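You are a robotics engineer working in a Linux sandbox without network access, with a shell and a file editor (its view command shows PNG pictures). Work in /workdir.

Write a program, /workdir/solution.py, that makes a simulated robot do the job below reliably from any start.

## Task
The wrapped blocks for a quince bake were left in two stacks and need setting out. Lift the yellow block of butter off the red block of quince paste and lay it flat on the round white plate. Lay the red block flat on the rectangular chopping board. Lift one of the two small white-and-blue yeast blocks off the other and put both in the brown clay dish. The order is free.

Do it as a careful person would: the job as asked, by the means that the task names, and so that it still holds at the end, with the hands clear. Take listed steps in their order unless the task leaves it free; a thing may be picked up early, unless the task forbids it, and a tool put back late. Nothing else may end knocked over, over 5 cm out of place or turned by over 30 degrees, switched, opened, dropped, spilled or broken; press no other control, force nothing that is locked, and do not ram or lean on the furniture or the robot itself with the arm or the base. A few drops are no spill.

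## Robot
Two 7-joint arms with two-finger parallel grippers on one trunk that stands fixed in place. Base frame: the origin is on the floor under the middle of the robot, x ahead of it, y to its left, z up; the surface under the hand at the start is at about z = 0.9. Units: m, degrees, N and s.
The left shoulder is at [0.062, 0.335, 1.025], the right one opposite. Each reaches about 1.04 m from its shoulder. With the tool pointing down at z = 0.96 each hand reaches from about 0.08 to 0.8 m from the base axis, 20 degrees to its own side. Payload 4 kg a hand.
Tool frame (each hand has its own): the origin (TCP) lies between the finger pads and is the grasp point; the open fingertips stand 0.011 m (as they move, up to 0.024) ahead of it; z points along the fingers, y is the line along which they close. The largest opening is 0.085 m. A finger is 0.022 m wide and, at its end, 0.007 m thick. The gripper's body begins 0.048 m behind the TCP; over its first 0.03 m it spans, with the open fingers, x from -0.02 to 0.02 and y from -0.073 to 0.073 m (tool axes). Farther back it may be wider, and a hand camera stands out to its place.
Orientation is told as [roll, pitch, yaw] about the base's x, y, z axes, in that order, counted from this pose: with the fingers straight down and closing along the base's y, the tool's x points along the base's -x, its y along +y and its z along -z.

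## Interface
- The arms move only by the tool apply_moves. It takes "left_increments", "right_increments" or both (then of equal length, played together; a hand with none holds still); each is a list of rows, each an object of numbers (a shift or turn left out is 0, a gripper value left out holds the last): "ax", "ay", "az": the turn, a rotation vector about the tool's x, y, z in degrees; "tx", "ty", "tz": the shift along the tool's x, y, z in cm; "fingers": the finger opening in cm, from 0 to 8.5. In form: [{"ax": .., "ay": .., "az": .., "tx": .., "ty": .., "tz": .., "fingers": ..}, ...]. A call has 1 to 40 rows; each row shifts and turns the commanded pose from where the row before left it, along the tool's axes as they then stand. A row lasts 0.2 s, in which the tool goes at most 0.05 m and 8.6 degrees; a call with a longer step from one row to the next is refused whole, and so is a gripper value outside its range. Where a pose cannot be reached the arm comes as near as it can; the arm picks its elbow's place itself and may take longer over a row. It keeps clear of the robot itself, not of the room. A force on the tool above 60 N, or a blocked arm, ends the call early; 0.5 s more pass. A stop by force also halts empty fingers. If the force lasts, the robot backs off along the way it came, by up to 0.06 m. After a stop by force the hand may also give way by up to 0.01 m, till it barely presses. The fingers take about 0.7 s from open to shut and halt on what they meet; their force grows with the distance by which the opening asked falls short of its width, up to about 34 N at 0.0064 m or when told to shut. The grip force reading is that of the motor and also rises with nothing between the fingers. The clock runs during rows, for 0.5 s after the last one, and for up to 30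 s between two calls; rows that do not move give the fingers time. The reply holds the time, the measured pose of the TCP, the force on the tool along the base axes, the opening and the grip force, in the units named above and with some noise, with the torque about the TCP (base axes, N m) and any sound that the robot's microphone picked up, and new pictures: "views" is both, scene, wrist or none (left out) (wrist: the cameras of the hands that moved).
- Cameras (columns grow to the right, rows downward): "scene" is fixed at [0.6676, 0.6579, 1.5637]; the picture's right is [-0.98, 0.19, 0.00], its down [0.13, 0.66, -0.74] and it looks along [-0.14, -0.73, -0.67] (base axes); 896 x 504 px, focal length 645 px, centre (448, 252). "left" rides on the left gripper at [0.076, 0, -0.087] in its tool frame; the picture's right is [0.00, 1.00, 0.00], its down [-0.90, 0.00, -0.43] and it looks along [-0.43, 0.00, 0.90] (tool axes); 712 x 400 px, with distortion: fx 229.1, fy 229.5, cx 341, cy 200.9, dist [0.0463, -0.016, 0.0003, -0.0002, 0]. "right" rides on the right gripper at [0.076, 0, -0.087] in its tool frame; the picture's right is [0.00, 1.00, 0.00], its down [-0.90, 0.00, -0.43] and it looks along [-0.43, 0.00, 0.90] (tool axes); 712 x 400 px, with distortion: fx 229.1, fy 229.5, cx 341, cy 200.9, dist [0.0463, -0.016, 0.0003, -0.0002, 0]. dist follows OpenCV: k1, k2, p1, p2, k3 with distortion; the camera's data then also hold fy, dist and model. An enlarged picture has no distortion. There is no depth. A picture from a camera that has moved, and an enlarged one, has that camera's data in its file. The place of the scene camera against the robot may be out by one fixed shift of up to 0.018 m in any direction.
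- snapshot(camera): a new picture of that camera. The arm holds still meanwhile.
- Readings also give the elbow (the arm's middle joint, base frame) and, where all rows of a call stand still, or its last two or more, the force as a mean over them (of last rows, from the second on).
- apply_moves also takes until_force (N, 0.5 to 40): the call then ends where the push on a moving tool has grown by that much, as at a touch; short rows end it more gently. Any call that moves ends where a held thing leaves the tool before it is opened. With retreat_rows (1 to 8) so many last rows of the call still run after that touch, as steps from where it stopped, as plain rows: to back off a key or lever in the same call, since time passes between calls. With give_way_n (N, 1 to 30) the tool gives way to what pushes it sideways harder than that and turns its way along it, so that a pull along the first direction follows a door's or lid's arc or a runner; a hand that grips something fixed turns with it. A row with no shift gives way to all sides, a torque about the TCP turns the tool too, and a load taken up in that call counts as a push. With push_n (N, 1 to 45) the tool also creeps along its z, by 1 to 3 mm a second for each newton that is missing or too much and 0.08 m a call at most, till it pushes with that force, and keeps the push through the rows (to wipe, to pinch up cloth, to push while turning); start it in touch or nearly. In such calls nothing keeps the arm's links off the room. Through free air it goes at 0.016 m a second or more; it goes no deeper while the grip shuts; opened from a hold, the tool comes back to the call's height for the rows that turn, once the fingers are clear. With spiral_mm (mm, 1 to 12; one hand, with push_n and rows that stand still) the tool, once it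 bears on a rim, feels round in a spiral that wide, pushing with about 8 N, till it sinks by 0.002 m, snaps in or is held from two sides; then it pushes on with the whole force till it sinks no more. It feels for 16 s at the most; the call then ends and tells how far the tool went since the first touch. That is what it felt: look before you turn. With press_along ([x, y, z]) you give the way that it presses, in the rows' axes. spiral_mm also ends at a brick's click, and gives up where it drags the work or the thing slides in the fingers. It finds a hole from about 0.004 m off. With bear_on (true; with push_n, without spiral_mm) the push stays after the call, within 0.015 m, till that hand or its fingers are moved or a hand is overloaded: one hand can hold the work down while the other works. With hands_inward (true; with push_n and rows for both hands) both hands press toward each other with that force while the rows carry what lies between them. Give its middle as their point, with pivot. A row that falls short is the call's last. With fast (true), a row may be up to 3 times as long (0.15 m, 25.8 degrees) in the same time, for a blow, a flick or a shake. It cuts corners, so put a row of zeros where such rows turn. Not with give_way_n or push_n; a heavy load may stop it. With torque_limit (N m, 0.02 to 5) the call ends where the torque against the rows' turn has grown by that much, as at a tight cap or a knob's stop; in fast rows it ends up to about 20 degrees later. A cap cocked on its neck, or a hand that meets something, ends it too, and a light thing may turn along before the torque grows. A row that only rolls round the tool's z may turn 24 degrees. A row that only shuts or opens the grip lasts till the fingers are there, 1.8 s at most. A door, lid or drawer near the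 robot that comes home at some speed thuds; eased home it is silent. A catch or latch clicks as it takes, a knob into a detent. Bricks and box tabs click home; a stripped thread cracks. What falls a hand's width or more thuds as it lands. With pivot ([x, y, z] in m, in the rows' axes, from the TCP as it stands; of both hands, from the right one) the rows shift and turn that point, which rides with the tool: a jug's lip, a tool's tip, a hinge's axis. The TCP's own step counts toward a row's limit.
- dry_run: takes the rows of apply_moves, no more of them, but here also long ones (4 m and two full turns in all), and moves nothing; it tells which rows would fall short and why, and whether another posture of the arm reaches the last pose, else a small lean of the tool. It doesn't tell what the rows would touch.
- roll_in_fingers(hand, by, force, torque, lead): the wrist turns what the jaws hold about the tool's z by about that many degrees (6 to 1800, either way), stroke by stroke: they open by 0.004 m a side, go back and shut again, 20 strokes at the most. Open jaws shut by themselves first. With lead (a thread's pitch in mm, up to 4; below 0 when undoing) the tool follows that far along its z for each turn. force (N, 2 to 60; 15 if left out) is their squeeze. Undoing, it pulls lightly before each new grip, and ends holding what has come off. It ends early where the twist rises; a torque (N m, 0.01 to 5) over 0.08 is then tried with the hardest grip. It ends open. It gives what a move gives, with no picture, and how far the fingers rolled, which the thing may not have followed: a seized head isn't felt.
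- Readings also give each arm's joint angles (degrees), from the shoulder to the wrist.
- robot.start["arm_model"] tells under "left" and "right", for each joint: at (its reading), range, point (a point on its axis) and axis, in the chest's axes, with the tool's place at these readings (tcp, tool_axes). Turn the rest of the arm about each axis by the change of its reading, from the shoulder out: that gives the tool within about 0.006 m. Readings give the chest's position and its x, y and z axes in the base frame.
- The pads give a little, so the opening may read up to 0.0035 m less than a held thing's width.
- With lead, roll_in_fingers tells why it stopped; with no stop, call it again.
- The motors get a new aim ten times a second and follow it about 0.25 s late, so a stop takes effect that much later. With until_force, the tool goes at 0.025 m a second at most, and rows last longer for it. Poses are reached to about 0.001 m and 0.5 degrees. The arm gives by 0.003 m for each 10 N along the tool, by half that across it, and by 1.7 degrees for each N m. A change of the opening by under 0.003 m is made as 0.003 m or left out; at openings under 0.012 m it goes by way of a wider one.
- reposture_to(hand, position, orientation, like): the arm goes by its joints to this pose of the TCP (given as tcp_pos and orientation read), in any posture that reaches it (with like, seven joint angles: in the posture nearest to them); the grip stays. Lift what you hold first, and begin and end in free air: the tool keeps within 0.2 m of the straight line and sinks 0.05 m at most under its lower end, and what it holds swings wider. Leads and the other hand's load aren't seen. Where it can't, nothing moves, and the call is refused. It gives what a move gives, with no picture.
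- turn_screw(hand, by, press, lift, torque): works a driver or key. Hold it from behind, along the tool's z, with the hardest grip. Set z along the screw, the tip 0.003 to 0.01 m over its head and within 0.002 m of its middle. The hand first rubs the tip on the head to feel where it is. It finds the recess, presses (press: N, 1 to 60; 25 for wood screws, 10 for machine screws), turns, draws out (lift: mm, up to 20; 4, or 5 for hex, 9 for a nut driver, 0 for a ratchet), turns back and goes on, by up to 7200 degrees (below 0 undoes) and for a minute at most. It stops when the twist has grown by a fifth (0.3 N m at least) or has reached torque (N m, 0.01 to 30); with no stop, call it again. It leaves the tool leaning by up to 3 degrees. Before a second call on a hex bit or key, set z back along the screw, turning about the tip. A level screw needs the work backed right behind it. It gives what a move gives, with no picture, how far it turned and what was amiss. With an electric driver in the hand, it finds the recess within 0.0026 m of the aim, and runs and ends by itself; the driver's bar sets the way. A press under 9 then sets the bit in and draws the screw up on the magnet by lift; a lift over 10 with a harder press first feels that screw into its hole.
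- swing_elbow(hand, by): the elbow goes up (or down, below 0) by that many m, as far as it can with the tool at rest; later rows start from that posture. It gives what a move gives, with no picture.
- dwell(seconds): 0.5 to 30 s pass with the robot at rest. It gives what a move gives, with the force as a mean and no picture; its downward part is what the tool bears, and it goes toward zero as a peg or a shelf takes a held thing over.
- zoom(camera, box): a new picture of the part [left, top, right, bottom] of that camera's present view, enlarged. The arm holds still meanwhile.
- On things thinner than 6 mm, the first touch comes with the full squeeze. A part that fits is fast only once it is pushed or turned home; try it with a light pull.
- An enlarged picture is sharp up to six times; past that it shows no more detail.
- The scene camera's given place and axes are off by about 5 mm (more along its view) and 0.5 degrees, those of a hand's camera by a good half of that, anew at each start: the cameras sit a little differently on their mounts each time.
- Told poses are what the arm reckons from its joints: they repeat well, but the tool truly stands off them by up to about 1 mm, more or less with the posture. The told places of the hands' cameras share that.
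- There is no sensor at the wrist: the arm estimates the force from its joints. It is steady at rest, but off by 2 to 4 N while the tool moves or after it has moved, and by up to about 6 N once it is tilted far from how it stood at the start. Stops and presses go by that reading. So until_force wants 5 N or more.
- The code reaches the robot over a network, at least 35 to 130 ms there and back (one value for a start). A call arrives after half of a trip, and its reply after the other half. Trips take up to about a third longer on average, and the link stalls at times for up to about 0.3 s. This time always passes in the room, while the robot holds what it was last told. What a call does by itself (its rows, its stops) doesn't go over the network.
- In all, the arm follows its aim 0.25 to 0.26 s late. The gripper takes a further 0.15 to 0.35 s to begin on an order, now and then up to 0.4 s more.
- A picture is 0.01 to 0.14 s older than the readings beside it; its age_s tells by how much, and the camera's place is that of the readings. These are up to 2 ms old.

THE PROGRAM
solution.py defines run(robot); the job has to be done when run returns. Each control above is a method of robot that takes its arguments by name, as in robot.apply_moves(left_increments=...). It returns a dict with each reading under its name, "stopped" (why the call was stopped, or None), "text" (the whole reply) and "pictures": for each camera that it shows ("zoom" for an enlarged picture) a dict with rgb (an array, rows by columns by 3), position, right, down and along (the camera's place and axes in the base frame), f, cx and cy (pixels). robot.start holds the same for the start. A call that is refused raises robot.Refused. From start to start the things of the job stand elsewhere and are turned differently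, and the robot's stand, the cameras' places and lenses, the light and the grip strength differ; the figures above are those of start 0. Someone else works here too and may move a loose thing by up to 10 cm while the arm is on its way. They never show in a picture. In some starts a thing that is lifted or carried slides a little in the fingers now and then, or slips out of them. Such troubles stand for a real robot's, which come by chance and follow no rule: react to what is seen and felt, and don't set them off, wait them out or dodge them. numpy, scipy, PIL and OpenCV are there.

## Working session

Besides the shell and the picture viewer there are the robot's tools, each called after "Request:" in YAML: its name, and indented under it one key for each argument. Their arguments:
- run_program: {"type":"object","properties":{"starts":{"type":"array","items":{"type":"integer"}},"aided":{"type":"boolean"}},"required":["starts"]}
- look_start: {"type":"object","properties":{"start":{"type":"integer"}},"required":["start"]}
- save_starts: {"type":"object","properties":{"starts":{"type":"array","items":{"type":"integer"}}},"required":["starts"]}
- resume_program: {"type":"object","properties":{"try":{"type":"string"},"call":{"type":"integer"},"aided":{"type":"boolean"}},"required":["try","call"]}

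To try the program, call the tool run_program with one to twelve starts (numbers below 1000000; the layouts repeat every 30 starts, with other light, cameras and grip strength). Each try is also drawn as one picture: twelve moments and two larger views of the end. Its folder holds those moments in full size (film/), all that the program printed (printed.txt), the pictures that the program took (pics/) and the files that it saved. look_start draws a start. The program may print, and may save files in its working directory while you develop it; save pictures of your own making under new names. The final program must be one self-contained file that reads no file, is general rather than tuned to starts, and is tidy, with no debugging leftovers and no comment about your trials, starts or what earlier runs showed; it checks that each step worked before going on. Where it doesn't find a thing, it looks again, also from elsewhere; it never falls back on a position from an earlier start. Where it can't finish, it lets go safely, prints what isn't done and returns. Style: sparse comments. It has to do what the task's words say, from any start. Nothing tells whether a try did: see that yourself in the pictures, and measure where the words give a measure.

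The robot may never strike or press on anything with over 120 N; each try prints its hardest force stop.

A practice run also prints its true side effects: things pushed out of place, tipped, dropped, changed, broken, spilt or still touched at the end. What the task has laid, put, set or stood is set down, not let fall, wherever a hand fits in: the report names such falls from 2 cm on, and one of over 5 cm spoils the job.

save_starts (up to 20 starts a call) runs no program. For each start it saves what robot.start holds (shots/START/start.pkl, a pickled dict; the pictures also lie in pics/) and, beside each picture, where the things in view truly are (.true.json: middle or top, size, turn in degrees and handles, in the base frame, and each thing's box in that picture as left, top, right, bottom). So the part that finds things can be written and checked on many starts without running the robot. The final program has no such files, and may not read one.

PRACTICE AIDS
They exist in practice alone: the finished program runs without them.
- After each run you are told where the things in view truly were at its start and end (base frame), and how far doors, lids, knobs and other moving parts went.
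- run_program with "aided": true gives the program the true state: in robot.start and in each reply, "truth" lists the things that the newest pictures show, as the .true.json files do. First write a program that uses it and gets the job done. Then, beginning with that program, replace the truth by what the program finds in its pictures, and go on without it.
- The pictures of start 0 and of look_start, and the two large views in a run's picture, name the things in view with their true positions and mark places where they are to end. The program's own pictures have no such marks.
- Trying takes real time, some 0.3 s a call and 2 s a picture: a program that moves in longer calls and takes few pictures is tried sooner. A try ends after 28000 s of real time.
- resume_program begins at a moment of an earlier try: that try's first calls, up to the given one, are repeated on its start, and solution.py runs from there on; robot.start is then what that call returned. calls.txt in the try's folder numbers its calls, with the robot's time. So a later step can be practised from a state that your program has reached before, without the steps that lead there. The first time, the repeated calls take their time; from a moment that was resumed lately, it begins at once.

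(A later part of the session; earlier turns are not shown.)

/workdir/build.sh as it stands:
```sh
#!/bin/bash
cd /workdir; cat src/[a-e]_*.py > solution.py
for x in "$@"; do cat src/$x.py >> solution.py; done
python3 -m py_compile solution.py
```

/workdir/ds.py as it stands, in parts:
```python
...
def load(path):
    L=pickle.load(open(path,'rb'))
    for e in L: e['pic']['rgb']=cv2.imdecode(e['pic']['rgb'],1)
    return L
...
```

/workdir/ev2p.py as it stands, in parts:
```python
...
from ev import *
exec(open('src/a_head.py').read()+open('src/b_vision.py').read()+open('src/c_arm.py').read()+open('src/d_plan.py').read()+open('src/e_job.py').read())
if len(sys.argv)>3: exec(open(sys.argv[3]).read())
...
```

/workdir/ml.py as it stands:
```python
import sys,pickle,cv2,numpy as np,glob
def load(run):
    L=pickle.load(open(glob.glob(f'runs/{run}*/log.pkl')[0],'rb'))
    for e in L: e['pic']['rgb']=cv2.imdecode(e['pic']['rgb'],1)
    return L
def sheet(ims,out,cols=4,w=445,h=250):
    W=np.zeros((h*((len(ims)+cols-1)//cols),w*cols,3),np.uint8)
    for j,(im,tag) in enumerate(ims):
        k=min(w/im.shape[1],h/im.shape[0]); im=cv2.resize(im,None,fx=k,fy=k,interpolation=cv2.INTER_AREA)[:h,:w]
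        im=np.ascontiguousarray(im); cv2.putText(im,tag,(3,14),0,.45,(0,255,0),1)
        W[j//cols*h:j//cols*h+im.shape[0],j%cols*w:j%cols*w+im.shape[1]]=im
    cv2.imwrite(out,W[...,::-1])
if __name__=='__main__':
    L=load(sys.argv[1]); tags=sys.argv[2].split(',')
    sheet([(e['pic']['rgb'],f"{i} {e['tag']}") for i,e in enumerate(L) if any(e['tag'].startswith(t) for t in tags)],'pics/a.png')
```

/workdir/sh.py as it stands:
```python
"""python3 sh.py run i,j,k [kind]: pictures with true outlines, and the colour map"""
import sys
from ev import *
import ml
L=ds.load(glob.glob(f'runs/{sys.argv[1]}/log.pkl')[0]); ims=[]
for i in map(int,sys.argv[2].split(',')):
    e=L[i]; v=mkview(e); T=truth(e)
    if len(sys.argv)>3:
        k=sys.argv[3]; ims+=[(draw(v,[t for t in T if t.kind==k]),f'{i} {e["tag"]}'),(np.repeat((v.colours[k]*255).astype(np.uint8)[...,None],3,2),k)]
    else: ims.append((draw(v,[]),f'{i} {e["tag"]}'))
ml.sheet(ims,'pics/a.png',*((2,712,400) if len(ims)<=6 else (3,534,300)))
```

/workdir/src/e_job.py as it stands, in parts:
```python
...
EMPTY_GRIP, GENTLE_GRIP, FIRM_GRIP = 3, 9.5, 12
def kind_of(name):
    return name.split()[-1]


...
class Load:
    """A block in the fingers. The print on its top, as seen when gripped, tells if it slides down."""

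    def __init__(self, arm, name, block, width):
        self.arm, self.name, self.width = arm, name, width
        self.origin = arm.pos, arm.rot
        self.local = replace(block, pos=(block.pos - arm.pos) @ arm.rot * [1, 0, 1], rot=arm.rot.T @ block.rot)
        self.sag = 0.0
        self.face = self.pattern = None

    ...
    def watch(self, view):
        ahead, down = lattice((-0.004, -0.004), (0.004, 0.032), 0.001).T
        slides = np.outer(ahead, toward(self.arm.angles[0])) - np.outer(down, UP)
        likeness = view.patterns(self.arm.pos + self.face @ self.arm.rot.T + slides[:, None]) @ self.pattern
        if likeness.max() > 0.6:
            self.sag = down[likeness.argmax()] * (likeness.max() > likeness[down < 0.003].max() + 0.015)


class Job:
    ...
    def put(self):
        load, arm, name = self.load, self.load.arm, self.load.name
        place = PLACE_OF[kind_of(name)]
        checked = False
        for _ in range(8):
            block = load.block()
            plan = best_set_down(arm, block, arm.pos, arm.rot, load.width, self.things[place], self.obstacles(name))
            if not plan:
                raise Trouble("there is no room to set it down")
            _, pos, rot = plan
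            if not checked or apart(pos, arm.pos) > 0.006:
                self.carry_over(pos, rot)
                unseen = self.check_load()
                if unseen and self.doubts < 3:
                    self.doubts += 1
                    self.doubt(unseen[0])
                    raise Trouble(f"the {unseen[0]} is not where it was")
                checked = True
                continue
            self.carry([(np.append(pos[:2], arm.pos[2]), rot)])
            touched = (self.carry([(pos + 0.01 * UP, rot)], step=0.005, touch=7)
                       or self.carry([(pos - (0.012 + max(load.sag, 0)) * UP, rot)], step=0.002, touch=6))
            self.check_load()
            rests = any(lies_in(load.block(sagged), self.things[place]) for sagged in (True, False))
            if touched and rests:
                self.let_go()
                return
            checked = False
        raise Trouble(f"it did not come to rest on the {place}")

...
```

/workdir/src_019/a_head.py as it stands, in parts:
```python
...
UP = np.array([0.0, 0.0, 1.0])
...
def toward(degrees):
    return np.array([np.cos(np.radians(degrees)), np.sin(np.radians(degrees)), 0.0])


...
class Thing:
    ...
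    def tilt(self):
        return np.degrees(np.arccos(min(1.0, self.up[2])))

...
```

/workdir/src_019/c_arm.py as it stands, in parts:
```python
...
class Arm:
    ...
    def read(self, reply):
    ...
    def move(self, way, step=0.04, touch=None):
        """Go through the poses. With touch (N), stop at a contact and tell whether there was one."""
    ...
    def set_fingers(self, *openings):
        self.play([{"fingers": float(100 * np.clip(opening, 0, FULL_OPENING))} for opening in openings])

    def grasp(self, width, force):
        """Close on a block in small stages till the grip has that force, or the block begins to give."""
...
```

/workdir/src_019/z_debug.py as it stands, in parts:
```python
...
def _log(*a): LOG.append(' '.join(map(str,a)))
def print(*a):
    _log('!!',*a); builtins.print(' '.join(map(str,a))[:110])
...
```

```bash
cd /workdir && awk '/set_out \[.quince/,/set_out \[.first/' runs/021_start137/log.txt | grep -v "cpu\|cand" | sed 's/elb.*j \[/j [/' | cut -c1-210
```

```text
>> set_out ['quince']
   mv l 7  t 45.6 [0.3892, 0.2023, 1.0384] [-0.3, 24.8, 158.5] w 0.0851 0.0 F [1.0, -0.4, 1.2] j [-57, -20, -55, 120, -32, 51, 37]  
   pic 11 ['locate'] [105, 17, 490, 233]
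   mv l 2  t 46.8 [0.456, 0.2175, 1.0409] [0.2, 25.1, 163.1] w 0.0851 0.1 F [2.7, 1.1, -1.0] j [-83, -10, -85, 113, -22, 45, 25]  
   pic 12 ['locate'] [151, 77, 530, 290]
   locate  quince [0.502  0.2041 0.925 ] up2 tilt0 yaw90 m0.97 | err [2.  1.1 0. ] true yaw0 tilt0 
>> pick ['quince']
   mv l 1  t 47.9 [0.4556, 0.2174, 1.0405] [0.1, 25.1, 163.0] w 0.0851 0.1 F [2.8, 1.6, -1.2] j [-82, -10, -85, 113, -22, 45, 25]  
   mv l 5  t 49.4 [0.4774, 0.2042, 0.9799] [-0.2, 25.1, -179.9] w 0.0851 0.0 F [1.4, 0.9, 1.1] j [-98, -24, -99, 116, -34, 38, 16]  
   pic 13 ['seen_by'] [132, 93, 552, 329]
   seen_by  quince [0.5014 0.2049 0.925 ] up2 tilt0 yaw90 m0.98 | err [1.4 1.9 0. ] true yaw0 tilt0 ['trim', 1.8, 0.0]
   mv l 1  t 50.3 [0.4773, 0.2042, 0.9774] [-0.1, 25.2, 179.4] w 0.0851 0.0 F [2.4, 0.3, 1.7] j [-99, -24, -100, 117, -35, 38, 17]  
   mv l 12 8 t 53.2 [0.5004, 0.2055, 0.9271] [0.3, 25.0, 179.6] w 0.0851 0.1 F [0.7, 0.0, -0.5] j [-114, -27, -114, 118, -46, 31, 28]  
   pic 14 ['seen_by'] [34, 53, 651, 400]
   seen_by  quince [0.5015 0.2044 0.925 ] up2 tilt0 yaw90 m0.93 | err [1.5 1.4 0. ] true yaw0 tilt0 ['trim', 1.0, 0.0]
   mv l 1  t 54.5 [0.5006, 0.2049, 0.9284] [0.4, 24.6, 179.7] w 0.0715 1.2 F [0.4, -2.0, 1.0] j [-114, -28, -114, 118, -45, 32, 27]  
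   mv l 2  t 55.8 [0.5004, 0.205, 0.9288] [0.1, 24.5, 179.6] w 0.0685 12.1 F [0.7, -1.3, 2.8] j [-113, -28, -114, 118, -45, 32, 27]  
   pic 15 ['remember'] [0, 0, 712, 400]
>> put ['quince']
   mv l 10  t 59.0 [0.7093, 0.1631, 0.9795] [0.0, 25.5, -179.9] w 0.0685 9.5 F [1.9, 0.4, -5.5] j [-135, -47, -119, 73, -47, 57, 15]  
   pic 16 ['check_load'] [0, 0, 712, 400]
   in-hand best 0.57 at [ 2. -4.] unslid 0.56
   refit True board [0.7101 0.1629 0.9085] up2 tilt0 yaw90 m1.00 | err [ 1.1  1.9 -0.5] true yaw0 tilt0 
   check_load  quince [0.7105 0.1631 0.9774] up2 tilt1 yaw91 m0.93 | err [28.5  0.1 34.4] true yaw0 tilt0 
   mv l 1  t 59.9 [0.7085, 0.1621, 0.9801] [0.0, 24.8, -179.9] w 0.0685 10.2 F [2.5, -0.2, -4.6] j [-136, -48, -119, 72, -47, 58, 14]  
   mv l 6 7 t 61.1 [0.7092, 0.1621, 0.9787] [0.1, 24.8, -179.8] w 0.0685 9.5 F [1.1, 0.6, -4.1] j [-136, -48, -119, 72, -47, 59, 15] stopped in row 3 (left hand): the force on the tool changed by as much 
   pic 17 ['check_load'] [0, 0, 712, 400]
   in-hand best 0.57 at [ 2. -4.] unslid 0.56
   refit True board [0.7103 0.1629 0.9085] up2 tilt0 yaw90 m1.00 | err [ 1.3  1.9 -0.5] true yaw0 tilt0 
   check_load  quince [0.7103 0.1621 0.9766] up2 tilt0 yaw91 m0.93 | err [28.3  0.1 33.6] true yaw0 tilt0 
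   mv l 2  t 62.2 [0.7089, 0.1634, 0.98] [0.1, 24.8, -179.8] w 0.0685 9.6 F [1.4, 0.3, -5.0] j [-136, -48, -119, 72, -47, 59, 15]  
   pic 18 ['check_load'] [0, 0, 712, 400]
   in-hand best 0.57 at [ 2. -3.] unslid 0.56
   refit True board [0.7106 0.1631 0.9085] up2 tilt0 yaw90 m1.00 | err [ 1.6  2.1 -0.5] true yaw0 tilt0 
   check_load  quince [0.71   0.1634 0.9779] up2 tilt0 yaw91 m0.93 | err [28.   0.4 33.9] true yaw0 tilt1 
   mv l 1  t 63.0 [0.7092, 0.1634, 0.98] [0.1, 25.1, -179.8] w 0.0685 10.0 F [0.9, 0.5, -4.4] j [-135, -48, -119, 72, -47, 58, 15]  
   mv l 6 7 t 64.2 [0.7098, 0.1635, 0.9789] [0.1, 25.3, -179.8] w 0.0685 10.1 F [1.2, 0.8, -3.1] j [-135, -48, -119, 72, -48, 58, 15] stopped in row 3 (left hand): the force on the tool changed by as much 
   pic 19 ['check_load'] [0, 0, 712, 400]
   in-hand best 0.57 at [ 2. -4.] unslid 0.56
   refit True board [0.71   0.1631 0.9085] up2 tilt0 yaw90 m1.00 | err [ 1.   2.1 -0.5] true yaw0 tilt0 
   check_load  quince [0.711  0.1635 0.9768] up2 tilt0 yaw91 m0.93 | err [28.   0.5 33.8] true yaw0 tilt0 
   mv l 2  t 65.2 [0.7084, 0.1626, 0.9794] [0.1, 24.7, 179.8] w 0.0685 9.7 F [1.2, 0.4, -4.2] j [-136, -48, -119, 72, -47, 59, 15]  
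   pic 20 ['check_load'] [0, 0, 712, 400]
   in-hand best 0.57 at [ 2. -4.] unslid 0.56
   refit True board [0.7102 0.1633 0.9085] up2 tilt0 yaw90 m0.99 | err [ 1.2  2.3 -0.5] true yaw0 tilt0 
   check_load  quince [0.7095 0.1626 0.9773] up2 tilt0 yaw90 m0.93 | err [28.5  0.6 34.3] true yaw0 tilt0 
   mv l 1  t 66.1 [0.7087, 0.1636, 0.9797] [0.0, 25.1, -179.9] w 0.0685 9.7 F [0.6, 0.5, -4.3] j [-135, -48, -118, 72, -47, 58, 15]  
   mv l 6 7 t 67.3 [0.7096, 0.1636, 0.9787] [-0.1, 25.2, -179.9] w 0.0685 10.0 F [0.5, 0.0, -3.3] j [-135, -48, -118, 72, -47, 58, 15] stopped in row 3 (left hand): the force on the tool changed by as much 
   pic 21 ['check_load'] [0, 0, 712, 400]
   in-hand best 0.57 at [ 1. -3.] unslid 0.56
   refit True board [0.71   0.1629 0.9085] up2 tilt0 yaw90 m1.00 | err [ 1.   1.9 -0.5] true yaw0 tilt0 
   check_load  quince [0.7108 0.1636 0.9766] up2 tilt0 yaw91 m0.93 | err [28.8  0.6 33.6] true yaw0 tilt0 
   mv l 2  t 68.3 [0.7086, 0.1627, 0.9795] [-0.2, 25.2, -180.0] w 0.0685 9.4 F [0.7, 0.7, -4.8] j [-135, -48, -118, 72, -47, 58, 15]  
   pic 22 ['check_load'] [0, 0, 712, 400]
   in-hand best 0.57 at [ 2. -3.] unslid 0.57
   refit True board [0.7102 0.163  0.9085] up2 tilt0 yaw90 m0.99 | err [ 1.2  2.  -0.5] true yaw0 tilt0 
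   check_load  quince [0.7098 0.1627 0.9774] up2 tilt0 yaw90 m0.93 | err [28.8 -0.3 34.4] true yaw0 tilt0 
   mv l 1  t 69.2 [0.709, 0.1627, 0.9795] [-0.2, 24.7, -179.9] w 0.0685 9.2 F [0.5, -0.1, -4.4] j [-135, -48, -118, 72, -47, 59, 15]  
   mv l 6 7 t 70.4 [0.7094, 0.1628, 0.9786] [-0.2, 24.7, -179.9] w 0.0685 10.5 F [0.5, 0.1, -3.4] j [-135, -48, -118, 72, -47, 59, 15] stopped in row 3 (left hand): the force on the tool changed by as much 
   pic 23 ['check_load'] [0, 0, 712, 400]
   in-hand best 0.57 at [ 2. -4.] unslid 0.56
   refit True board [0.7104 0.1632 0.9085] up2 tilt0 yaw90 m1.00 | err [ 1.4  2.2 -0.5] true yaw0 tilt0 
   check_load  quince [0.7105 0.1628 0.9765] up2 tilt1 yaw91 m0.93 | err [28.5 -0.2 33.5] true yaw0 tilt0 
!! quince: it did not come to rest on the board
   mv l 9  t 73.6 [0.5011, 0.2068, 0.9792] [0.5, 25.3, 179.3] w 0.0685 9.3 F [1.0, 0.2, -3.5] j [-105, -26, -102, 114, -39, 40, 23]  
   mv l 22 6 t 76.2 [0.5012, 0.2066, 0.956] [0.4, 25.3, 179.3] w 0.0685 9.4 F [0.6, -0.2, -3.5] j [-108, -27, -107, 116, -43, 36, 26] stopped in row 11 (left hand): the force on the tool changed by as muc 
   mv l 1  t 78.1 [0.5004, 0.2069, 0.956] [0.4, 25.3, 179.2] w 0.0813 0.1 F [1.8, -0.6, 0.1] j [-108, -27, -106, 116, -43, 36, 26]  
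   mv l 4  t 79.6 [0.4752, 0.2073, 1.0102] [0.4, 25.3, 179.2] w 0.0813 0.0 F [2.2, 0.4, -0.5] j [-93, -23, -91, 113, -33, 44, 17]  
   mv l 1  t 80.6 [0.4751, 0.2074, 1.0101] [0.4, 25.3, 179.2] w 0.0851 0.0 F [2.0, 0.2, -0.6] j [-93, -23, -91, 113, -33, 44, 17]  
   mv l 4  t 81.9 [0.3897, 0.2057, 1.0702] [0.2, 25.1, 158.7] w 0.0851 0.0 F [1.4, 0.2, 0.8] j [-53, -20, -50, 116, -31, 57, 36]  
   pic 24 ['locate'] [108, 20, 488, 233]
   mv l 2  t 83.1 [0.4554, 0.2198, 1.0687] [0.2, 24.8, 163.7] w 0.0851 0.0 F [1.1, 1.5, 0.0] j [-73, -9, -76, 109, -18, 50, 20]  
   pic 25 ['locate'] [149, 75, 531, 290]
   locate  quince [0.4814 0.2089 0.925 ] up2 tilt0 yaw89 m0.95 | err [2.4 1.9 0. ] true yaw-1 tilt0 
>> pick ['quince']
   mv l 1  t 84.2 [0.4551, 0.2197, 1.0683] [0.0, 24.9, 163.7] w 0.0851 0.0 F [0.8, 1.3, -0.3] j [-73, -9, -76, 109, -18, 50, 20]  
   mv l 4  t 85.7 [0.4558, 0.2098, 0.98] [0.0, 24.7, 179.1] w 0.0851 0.0 F [1.3, -0.5, 0.9] j [-93, -20, -96, 119, -29, 36, 13]  
   pic 26 ['seen_by'] [132, 91, 552, 327]
!! quince: it is not where it was
   mv l 5  t 87.4 [0.3679, 0.2088, 1.0396] [0.1, 25.3, 157.8] w 0.0851 0.0 F [1.0, -0.1, -0.1] j [-40, -19, -42, 123, -27, 49, 33]  
   pic 27 ['locate'] [106, 19, 488, 233]
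   mv l 2  t 88.5 [0.4352, 0.222, 1.0404] [0.1, 24.6, 163.1] w 0.0851 0.0 F [1.7, 0.9, -1.3] j [-54, -6, -62, 115, -13, 44, 15]  
   pic 28 ['locate'] [149, 76, 530, 290]
   mv l 3  t 90.1 [0.36, 0.1477, 1.0395] [-0.6, 25.3, 148.2] w 0.0851 0.0 F [1.3, 0.5, 0.3] j [-38, -17, -51, 121, -27, 48, 31]  
   pic 29 ['locate'] [110, 20, 489, 233]
   mv l 2  t 91.7 [0.4288, 0.1502, 1.04] [0.0, 24.9, 152.9] w 0.0851 0.0 F [0.9, 0.1, 1.9] j [-54, 3, -81, 113, 4, 42, -1]  
   pic 30 ['locate'] [151, 77, 530, 290]
   locate  quince [0.4723 0.1277 0.925 ] up2 tilt0 yaw92 m0.95 | err [ 1.3 -0.3  0. ] true yaw2 tilt0 
>> pick ['quince']
   mv l 1  t 93.1 [0.4288, 0.1505, 1.0396] [-0.1, 24.9, 152.9] w 0.0792 0.1 F [0.8, 0.3, 1.8] j [-55, 3, -81, 113, 4, 42, -1]  
   mv l 6  t 95.3 [0.4474, 0.1256, 0.9803] [0.5, 24.6, -177.9] w 0.0792 0.1 F [1.7, 0.5, 0.6] j [-3, 16, -51, 113, 43, 46, -74]  
   pic 31 ['seen_by'] [129, 92, 549, 328]
   seen_by  quince [0.4714 0.1296 0.925 ] up2 tilt0 yaw92 m0.99 | err [0.4 1.6 0. ] true yaw2 tilt0 ['trim', 1.0, 0.0]
   mv l 1  t 96.2 [0.4479, 0.1293, 0.9777] [0.0, 25.3, -178.2] w 0.0792 0.1 F [2.1, -0.7, 1.1] j [-2, 16, -50, 114, 44, 46, -76]  
   mv l 12 8 t 99.1 [0.4707, 0.1306, 0.9276] [0.0, 25.1, -178.7] w 0.0792 0.0 F [1.3, -0.2, 1.2] j [3, 22, -43, 117, 55, 40, -84]  
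   pic 32 ['seen_by'] [36, 54, 651, 400]
   seen_by  quince [0.4717 0.1292 0.925 ] up2 tilt0 yaw92 m0.89 | err [0.7 1.2 0. ] true yaw2 tilt0 ['trim', 0.1, 0.0]
   mv l 1  t 100.4 [0.4705, 0.1295, 0.9283] [0.1, 25.1, -178.6] w 0.0715 1.5 F [1.1, -2.6, 3.8] j [2, 22, -43, 117, 55, 40, -84]  
   mv l 2  t 101.9 [0.47, 0.1298, 0.9288] [-0.1, 25.1, -178.6] w 0.0685 12.1 F [1.6, -2.6, 2.0] j [3, 22, -43, 116, 54, 40, -84]  
   pic 33 ['remember'] [0, 0, 712, 400]
>> put ['quince']
   mv l 15  t 105.7 [0.7095, 0.1634, 0.9769] [-0.3, 24.8, 180.0] w 0.068 10.0 F [1.5, 0.0, -5.0] j [-4, 44, -44, 72, 48, 57, -46]  
   pic 34 ['check_load'] [0, 0, 712, 400]
   in-hand best 0.89 at [-1.  3.] unslid 0.88
   refit True board [0.7096 0.1631 0.9085] up2 tilt0 yaw90 m1.00 | err [ 0.6  2.1 -0.5] true yaw0 tilt0 
   check_load  quince [0.7105 0.1634 0.9743] up2 tilt0 yaw91 m0.89 | err [ 1.5 -0.6  5.3] true yaw0 tilt1 
   mv l 1  t 106.6 [0.709, 0.1628, 0.9778] [-0.3, 24.9, -180.0] w 0.068 10.7 F [1.3, -0.2, -4.9] j [-4, 43, -44, 72, 48, 57, -47]  
   mv l 5 7 t 108.1 [0.7084, 0.1639, 0.954] [0.3, 25.3, -179.8] w 0.068 10.8 F [1.3, 0.8, -3.6] j [-5, 45, -44, 76, 51, 54, -50]  
   mv l 11 6 t 109.7 [0.7097, 0.1631, 0.9507] [0.3, 25.3, -179.8] w 0.0685 10.6 F [1.4, 0.3, -0.3] j [-5, 45, -44, 76, 51, 53, -50] stopped in row 5 (left hand): the force on the tool changed by as much 
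   pic 35 ['check_load'] [0, 0, 712, 400]
   in-hand best 0.90 at [-1.  3.] unslid 0.90
   refit True board [0.7097 0.1628 0.9085] up2 tilt0 yaw90 m1.00 | err [ 0.7  1.8 -0.5] true yaw0 tilt0 
   check_load  quince [0.7107 0.1631 0.9481] up2 tilt0 yaw91 m0.89 | err [1.7 0.1 5.1] true yaw0 tilt0 
   mv l 1  t 111.0 [0.7093, 0.1632, 0.9509] [0.3, 25.3, -179.8] w 0.0813 0.1 F [1.5, 0.3, 1.1] j [-5, 45, -44, 76, 51, 53, -50]  
   mv l 4  t 112.3 [0.6835, 0.1636, 1.0054] [0.3, 25.3, -179.8] w 0.0813 0.1 F [1.6, 1.0, -0.8] j [-6, 39, -46, 76, 46, 58, -47]  
   mv l 1  t 113.9 [0.6835, 0.1636, 1.0052] [0.3, 25.3, -179.8] w 0.0851 0.2 F [1.2, 1.1, -0.7] j [-6, 39, -46, 76, 46, 58, -47]  
   mv l 4  t 115.2 [0.5968, 0.1584, 1.0637] [-0.2, 25.2, 161.8] w 0.0851 0.0 F [1.4, 0.1, -0.6] j [-21, 29, -62, 86, 38, 58, -28]  
   pic 36 ['locate'] [111, 18, 491, 231]
   mv l 2  t 117.0 [0.6636, 0.175, 1.0634] [0.1, 24.9, 165.0] w 0.0851 0.0 F [1.7, 0.7, 0.8] j [-16, 36, -56, 74, 40, 62, -25]  
   pic 37 ['locate'] [150, 76, 530, 290]
   refit True board [0.7105 0.1625 0.9085] up2 tilt0 yaw90 m0.99 | err [ 1.5  1.5 -0.5] true yaw0 tilt0 
   locate  quince [0.7111 0.165  0.942 ] up2 tilt0 yaw90 m0.96 | err [ 2.1  2.  -1. ] true yaw0 tilt0 
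>> set_out ['first yeast']
```

```bash
cd /workdir && for s in 130 133 138; do echo == $s; grep -B7 "slipped" runs/021_start$s/log.txt | grep "   mv" | sed 's/elb.*j \[[^]]*\]//' | cut -c1-210; done
```

```text
== 130
   mv r 8 8 t 126.3 [0.5457, -0.0083, 0.9289] [-0.2, 25.0, 179.7] w 0.0698 0.0 F [0.2, 0.3, 1.1]   
   mv r 2  t 128.0 [0.5454, -0.008, 0.929] [-0.3, 25.0, 179.7] w 0.04 20.5 F [0.1, 0.3, 1.3]   
   mv r 13  t 131.6 [0.4824, -0.2598, 1.0069] [0.3, 25.0, 170.8] w 0.036 0.0 F [0.5, -0.1, 1.1]  stopped in row 13 (right hand): the held thing left the tool; the comm 
== 133
   mv l 1  t 57.2 [0.4615, 0.0878, 0.9283] [-0.5, 25.2, 179.6] w 0.0716 1.1 F [0.0, 1.5, 0.2]   
   mv l 2  t 59.0 [0.4614, 0.0879, 0.929] [-0.2, 25.3, 179.8] w 0.0683 11.3 F [1.1, 1.3, 2.0]   
   mv l 11  t 60.5 [0.5012, 0.086, 0.9788] [-0.3, 25.1, 177.3] w 0.0656 0.1 F [-0.7, -0.3, -2.6]  stopped in row 5 (left hand): the held thing left the tool; the comman 
   mv l 1  t 78.7 [0.4617, 0.0857, 0.9278] [0.2, 24.9, 179.7] w 0.0716 2.2 F [-0.6, 1.3, 0.1]   
   mv l 2  t 80.2 [0.4615, 0.0849, 0.9288] [0.1, 24.8, 179.8] w 0.0689 11.3 F [-1.3, -0.2, 1.7]   
   mv l 2  t 82.1 [0.4611, 0.0849, 0.929] [0.1, 24.7, 179.8] w 0.068 14.7 F [-2.1, -0.3, -1.4]   
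   mv l 11  t 84.1 [0.5741, 0.0826, 0.9769] [0.0, 24.7, 172.6] w 0.0645 0.0 F [-0.1, -0.6, -1.9]  stopped in row 7 (left hand): the held thing left the tool; the comman 
== 138
   mv r 8 8 t 131.0 [0.4984, -0.1543, 0.9294] [-0.2, 25.3, 179.8] w 0.0701 0.1 F [-0.8, 1.3, 0.4]   
   mv r 2  t 132.7 [0.4982, -0.1546, 0.9293] [-0.1, 25.3, 179.8] w 0.04 18.5 F [-0.9, 1.0, 0.1]   
   mv r 10  t 134.3 [0.5493, -0.1858, 0.9708] [0.1, 25.0, -179.9] w 0.0348 0.1 F [0.0, 1.4, -0.2]  stopped in row 5 (right hand): the held thing left the tool; the comma 
```

```bash
cd /workdir && python3 sh.py runs/021_start137 15,16 2>&1 | tail -2; python3 - <<'E'
import glob,re,collections
rows=[]
for f in sorted(glob.glob('runs/0[12]*/log.txt')):
    L=open(f).read().split('\n')
    for i,l in enumerate(L):
        m=re.search(r'in-hand best ([\d.]+) at (\[.*\]) unslid ([-\d.]+)',l)
        if m:
            c=next((x for x in L[i:i+30] if 'check_load' in x and 'pic' not in x),'')
            e=re.search(r'check_load\s+(\w+).*err (\[.*\]) true yaw\S+ tilt(\S+)',c)
            if e: rows.append((f.split('/')[1],float(m[1]),m[2],e[1],e[2],e[3]))
print(len(rows))
for k in('butter','quince','yeast'):
    import numpy as np
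    v=np.array([r[1] for r in rows if r[3]==k]); print(k,len(v),np.percentile(v,[0,1,5,25,50]).round(2))
for r in rows:
    if r[1]<0.7: print(r)
E
```

```text
              ~~~~~~~~~~~~~~~~~~~~~~~~~~~~~~~~~~~~~~~~^^^
IndexError: list index out of range
636
butter 162 [0.48 0.52 0.66 0.75 0.81]
quince 165 [0.57 0.57 0.72 0.91 0.93]
yeast 309 [0.6  0.63 0.76 0.87 0.95]
('010_start17', 0.66, '[12.  4.]', 'butter', '[11.8 -0.2 -3.5]', '0')
('010_start17', 0.68, '[12. -2.]', 'butter', '[11.1  0.4  2.6]', '0')
('011_start13', 0.69, '[4. 8.]', 'butter', '[-0.1 -0.1 -1.2]', '3')
('011_start2', 0.62, '[2. 0.]', 'yeast', '[-0.8 -0.1  0.4]', '0')
('011_start2', 0.6, '[0. 9.]', 'yeast', '[-0.8  0.2 -0.2]', '0')
('011_start2', 0.62, '[1. 4.]', 'yeast', '[-1.5  0.6  0.9]', '2')
('011_start2', 0.63, '[ 1. -4.]', 'yeast', '[-0.9  0.5  1.1]', '2')
('012_start44', 0.61, '[-1.  8.]', 'butter', '[1.4 0.4 6.2]', '4')
('012_start44', 0.66, '[0. 7.]', 'butter', '[ 1.2  0.3 -1.2]', '3')
('013_start14', 0.48, '[ 4. 32.]', 'butter', '[-1.1 -0.1 12.5]', '5')
('013_start14', 0.54, '[ 2. 20.]', 'butter', '[-1.7 -0.4 11. ]', '0')
('013_start3', 0.67, '[-1. -4.]', 'butter', '[-0.5 -0.2 -0.2]', '1')
('014_start63', 0.68, '[4. 8.]', 'butter', '[-0.6  0.7 -3.4]', '2')
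('015_start74', 0.6, '[ 4. 10.]', 'butter', '[-0.3  0.2  0.1]', '5')
('016_start91', 0.65, '[1. 3.]', 'butter', '[-0.7 -0.1  7.1]', '3')
('016_start94', 0.68, '[ 3. 13.]', 'butter', '[-1.3 -0.  -5.5]', '2')
('019_start122', 0.69, '[-1. -4.]', 'yeast', '[-0.9  0.3  0.6]', '0')
('019_start123', 0.67, '[ 3. -4.]', 'butter', '[0.6 0.9 0.2]', '1')
('019_start125', 0.69, '[ 4. -4.]', 'butter', '[0.2 0.3 1.9]', '1')
('021_start130', 0.68, '[4. 6.]', 'butter', '[ 1.9 -0.1  3.6]', '2')
('021_start137', 0.49, '[ 4. 32.]', 'butter', '[ 3.4 -0.4  9.2]', '6')
('021_start137', 0.65, '[-3.  4.]', 'butter', '[ 3.4 -0.1  7.7]', '0')
('021_start137', 0.57, '[ 2. -4.]', 'quince', '[28.5  0.1 34.4]', '0')
('021_start137', 0.57, '[ 2. -4.]', 'quince', '[28.3  0.1 33.6]', '0')
('021_start137', 0.57, '[ 2. -3.]', 'quince', '[28.   0.4 33.9]', '1')
('021_start137', 0.57, '[ 2. -4.]', 'quince', '[28.   0.5 33.8]', '0')
('021_start137', 0.57, '[ 2. -4.]', 'quince', '[28.5  0.6 34.3]', '0')
('021_start137', 0.57, '[ 1. -3.]', 'quince', '[28.8  0.6 33.6]', '0')
('021_start137', 0.57, '[ 2. -3.]', 'quince', '[28.8 -0.3 34.4]', '0')
('021_start137', 0.57, '[ 2. -4.]', 'quince', '[28.5 -0.2 33.5]', '0')
('021_start137', 0.69, '[1. 8.]', 'yeast', '[-0.8  0.7  5.9]', '5')
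```

View /workdir/pics/a.png

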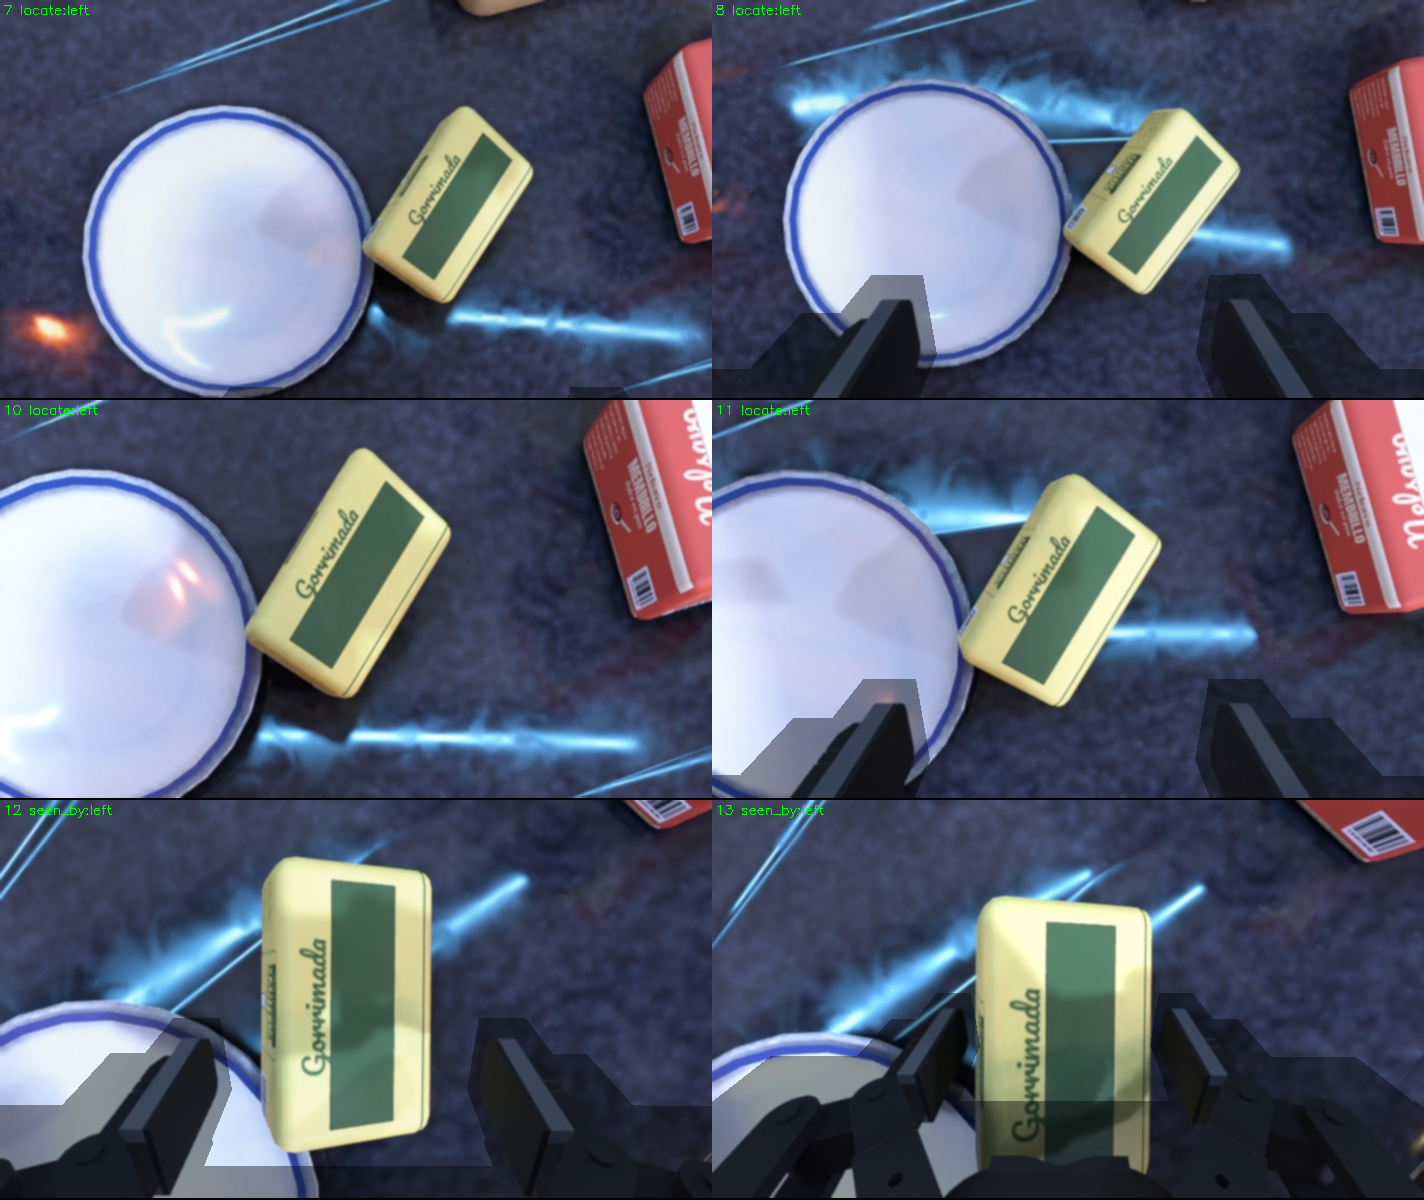

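```bash
cd /workdir && cat sh.py; python3 sh.py 021_start137 5,6,7,8,15,16 2>&1 | tail -2; grep -n "   pic [0-9] " runs/021_start137/log.txt
```

```text
"""python3 sh.py run i,j,k [kind]: pictures with true outlines, and the colour map"""
import sys
from ev import *
import ml
L=ds.load(glob.glob(f'runs/{sys.argv[1]}/log.pkl')[0]); ims=[]
for i in map(int,sys.argv[2].split(',')):
    e=L[i]; v=mkview(e); T=truth(e)
    if len(sys.argv)>3:
        k=sys.argv[3]; ims+=[(draw(v,[t for t in T if t.kind==k]),f'{i} {e["tag"]}'),(np.repeat((v.colours[k]*255).astype(np.uint8)[...,None],3,2),k)]
    else: ims.append((draw(v,[]),f'{i} {e["tag"]}'))
ml.sheet(ims,'pics/a.png',*((2,712,400) if len(ims)<=6 else (3,534,300)))
3:   pic 0 ['survey'] [91, 0, 590, 281]
4:   pic 1 ['survey'] [91, 0, 590, 280]
49:   pic 2 ['locate'] [102, 13, 494, 233]
51:   pic 3 ['locate'] [144, 74, 533, 293]
60:   pic 4 ['seen_by'] [126, 94, 558, 337]
64:   pic 5 ['seen_by'] [43, 65, 638, 400]
68:   pic 6 ['remember'] [0, 0, 712, 400]
71:   pic 7 ['check_load'] [0, 0, 712, 400]
78:   pic 8 ['check_load'] [0, 0, 712, 400]
86:   pic 9 ['locate'] [104, 16, 492, 234]
```

View /workdir/pics/a.png

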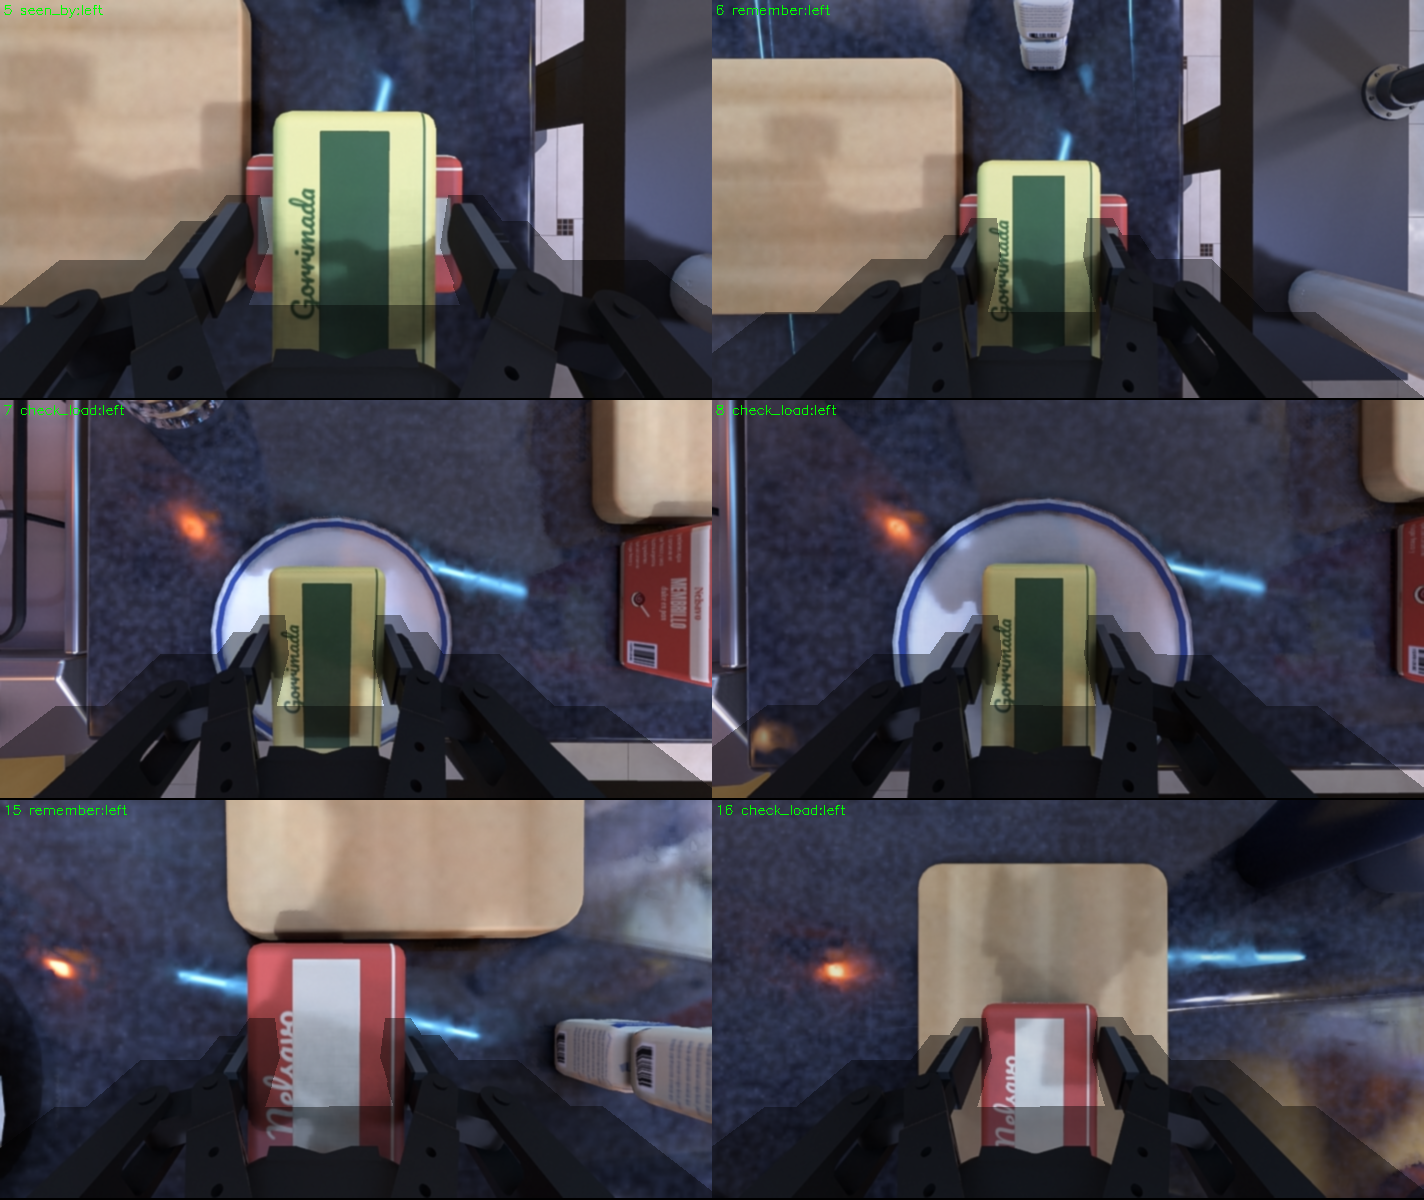

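```bash
cd /workdir && python3 - <<'E'
def sub(p,a,b):
    s=open(p).read(); assert s.count(a)==1,(p,a); open(p,'w').write(s.replace(a,b))
sub('src/e_job.py','''        self.sag = 0.0
''','''        self.sag, self.astray = 0.0, False
''')
sub('src/e_job.py','''        if likeness.max() > 0.6:
            self.sag''','''        self.astray = likeness.max() < 0.6
        if not self.astray:
            self.sag''')
sub('src/e_job.py','''            if touched and rests:
''','''            if touched and (rests or load.astray):
''')
sub('src/e_job.py','''tells if it slides down."""''','''tells if it slides."""''')
E
cat > src/z_far.py <<'E'


# ================= development only: grip each block very shallowly once, unknown to the program
_grasp=Arm.grasp; _rem=Load.remember; _seen=set()
def _remember(self):
    _rem(self)
    if self.name in _seen: return
    _seen.add(self.name); arm=self.arm; y=kind_of(self.name)=='yeast'
    arm.set_fingers(self.width+0.008)
    arm.move([(arm.pos+(0.014 if y else 0.02)*UP+(0.008 if y else 0.012)*toward(arm.angles[0]),arm.rot)])
    arm.grasp(self.width,FIRM_GRIP); _log('   TEST SLIDE',self.name)
Load.remember=_remember
E
./build.sh z_debug z_far
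```

```text
(no output)
```

Request:
run_program:
  starts: [150,153,157]
  aided: true

```text
start 150: the program ran to its end; ended at 186 s after 151 calls; force stops 0; side effects: none; picture: runs/022_start150/film.png
truly, at the start (base frame, m): butter pack middle [0.58, 0.09, 0.97], turned -90.0 degrees; dessert plate top [0.574, 0.252, 0.904], turned 0.0 degrees; quince paste pack middle [0.58, 0.09, 0.925], turned 0.0 degrees; wooden board middle [0.81, 0.09, 0.909], turned -90.0 degrees; yeast pack middle [0.58, -0.07, 0.952], turned -90.0 degrees; clay dish top [0.751, -0.191, 0.906], turned 156.0 degrees; yeast pack middle [0.58, -0.07, 0.917], turned -90.0 degrees; clay dish middle [0.751, -0.191, 0.921], turned 156.0 degrees; dessert plate middle [0.574, 0.252, 0.91], turned 0.0 degrees
truly, at the end (base frame, m): butter pack middle [0.569, 0.251, 0.927], turned -16.0 degrees; dessert plate top [0.574, 0.252, 0.904], turned 0.0 degrees; quince paste pack middle [0.798, 0.087, 0.943], turned 0.0 degrees; wooden board middle [0.81, 0.09, 0.909], turned -90.0 degrees; yeast pack middle [0.766, -0.195, 0.923], turned -90.0 degrees; clay dish top [0.751, -0.191, 0.906], turned 156.0 degrees; yeast pack middle [0.723, -0.196, 0.923], turned -90.0 degrees; dessert plate middle [0.574, 0.252, 0.91], turned 0.0 degrees
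truly, parts that move: wide top drawer slides from 0 (shut) to 400 (open) mm: 0 at the start, 0 to 0 on the way, 0 at the end; soap pump slides from 0 (shut) to 18 (open) mm: -0 at the start, -0 to -0 on the way, -0 at the end; wide middle drawer slides from 0 (shut) to 400 (open) mm: 0 at the start, 0 to 0 on the way, 0 at the end; water filter lever turns from 0 (shut) to 80 (open) degrees: 0 at the start, 0 to 0 on the way, 0 at the end; tap temperature collar turns from 0 (shut) to 60 (open) degrees: 0 at the start, 0 to 0 on the way, 0 at the end; tap lever turns from 0 (shut) to 28 (open) degrees: -0 at the start, -0 to -0 on the way, -0 at the end
second yeast: it has slipped out
All four blocks are set out.

start 153: the program ran to its end; ended at 214 s after 173 calls; force stops 0; side effects: none; picture: runs/022_start153/film.png
truly, at the start (base frame, m): butter pack middle [0.45, 0.253, 0.97], turned -90.0 degrees; dessert plate top [0.409, 0.55, 0.904], turned -92.0 degrees; quince paste pack middle [0.45, 0.253, 0.925], turned 0.0 degrees; wooden board middle [0.664, 0.196, 0.909], turned 178.0 degrees; yeast pack middle [0.45, 0.093, 0.952], turned -90.0 degrees; clay dish top [0.497, -0.017, 0.906], turned -1.0 degrees; yeast pack middle [0.45, 0.093, 0.917], turned -90.0 degrees; clay dish middle [0.497, -0.017, 0.921], turned -1.0 degrees; dessert plate middle [0.409, 0.55, 0.91], turned -92.0 degrees; serving spoon middle [0.624, 0.632, 1.066], turned -119.0 degrees; nylon turner middle [0.607, 0.663, 1.035], turned -179.0 degrees; ladle middle [0.627, 0.69, 1.052], turned 118.0 degrees; whisk middle [0.678, 0.655, 1.084], turned -14.0 degrees; utensil holder middle [0.64, 0.665, 0.99], turned -90.0 degrees; soap pump middle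 [0.804, 0.013, 1.054], slid to -0.0 (shut 0.0, open 0.018); skimmer middle [0.663, 0.692, 1.047], turned 50.0 degrees
truly, at the end (base frame, m): butter pack middle [0.407, 0.552, 0.927], turned 16.0 degrees; dessert plate top [0.408, 0.55, 0.904], turned -93.0 degrees; quince paste pack middle [0.653, 0.199, 0.943], turned -2.0 degrees; wooden board middle [0.664, 0.196, 0.909], turned 178.0 degrees; yeast pack middle [0.513, -0.004, 0.923], turned -150.0 degrees; clay dish top [0.495, -0.018, 0.906], turned 0.0 degrees; yeast pack middle [0.466, -0.032, 0.923], turned -60.0 degrees; water filter lever middle [0.801, -0.39, 1.183], turned to 0.0 degrees (shut 0.0, open 80.0); serving spoon middle [0.624, 0.632, 1.066], turned -119.0 degrees; whisk middle [0.678, 0.655, 1.084], turned -14.0 degrees; nylon turner middle [0.607, 0.663, 1.035], turned -179.0 degrees
truly, parts that move: soap pump slides from 0 (shut) to 18 (open) mm: -0 at the start, -0 to -0 on the way, -0 at the end; water filter lever turns from 0 (shut) to 80 (open) degrees: 0 at the start, 0 to 0 on the way, 0 at the end; wide top drawer slides from 0 (shut) to 400 (open) mm: 0 at the start, 0 to 0 on the way, 0 at the end; wide middle drawer slides from 0 (shut) to 400 (open) mm: 0 at the start, 0 to 0 on the way, 0 at the end; front right burner knob turns from 0 (shut) to 170 (open) degrees: 0 at the start, 0 to 0 on the way, 0 at the end
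All four blocks are set out.

start 157: the program ran to its end; ended at 249 s after 197 calls; force stops 0; side effects: none; picture: runs/022_start157/film.png
truly, at the start (base frame, m): butter pack middle [0.5, 0.171, 0.97], turned -90.0 degrees; dessert plate top [0.502, 0.339, 0.904], turned -179.0 degrees; quince paste pack middle [0.5, 0.171, 0.925], turned 0.0 degrees; wooden board middle [0.73, 0.171, 0.909], turned -90.0 degrees; yeast pack middle [0.5, 0.011, 0.952], turned -90.0 degrees; clay dish top [0.68, -0.101, 0.906], turned -118.0 degrees; yeast pack middle [0.5, 0.011, 0.917], turned -90.0 degrees; dessert plate middle [0.502, 0.339, 0.91], turned -179.0 degrees; clay dish middle [0.68, -0.101, 0.921], turned -118.0 degrees; soap pump middle [0.854, -0.069, 1.054], slid to -0.0 (shut 0.0, open 0.018); soap dispenser middle [0.864, -0.065, 0.961], turned -70.0 degrees
truly, at the end (base frame, m): butter pack middle [0.5, 0.339, 0.927], turned -15.0 degrees; dessert plate top [0.502, 0.339, 0.904], turned -179.0 degrees; quince paste pack middle [0.73, 0.171, 0.943], turned 0.0 degrees; wooden board middle [0.73, 0.171, 0.909], turned -90.0 degrees; yeast pack middle [0.689, -0.105, 0.923], turned -168.0 degrees; clay dish top [0.674, -0.105, 0.906], turned -116.0 degrees; yeast pack middle [0.645, -0.111, 0.923], turned -170.0 degrees; dessert plate middle [0.502, 0.339, 0.91], turned -179.0 degrees; serving spoon middle [0.674, 0.582, 1.066], turned -119.0 degrees; nylon turner middle [0.657, 0.613, 1.035], turned -179.0 degrees
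truly, parts that move: soap pump slides from 0 (shut) to 18 (open) mm: -0 at the start, -0 to -0 on the way, -0 at the end; wide top drawer slides from 0 (shut) to 400 (open) mm: 0 at the start, 0 to 0 on the way, 0 at the end; wide middle drawer slides from 0 (shut) to 400 (open) mm: 0 at the start, 0 to 0 on the way, 0 at the end
quince: it did not come to rest on the board
All four blocks are set out.
```

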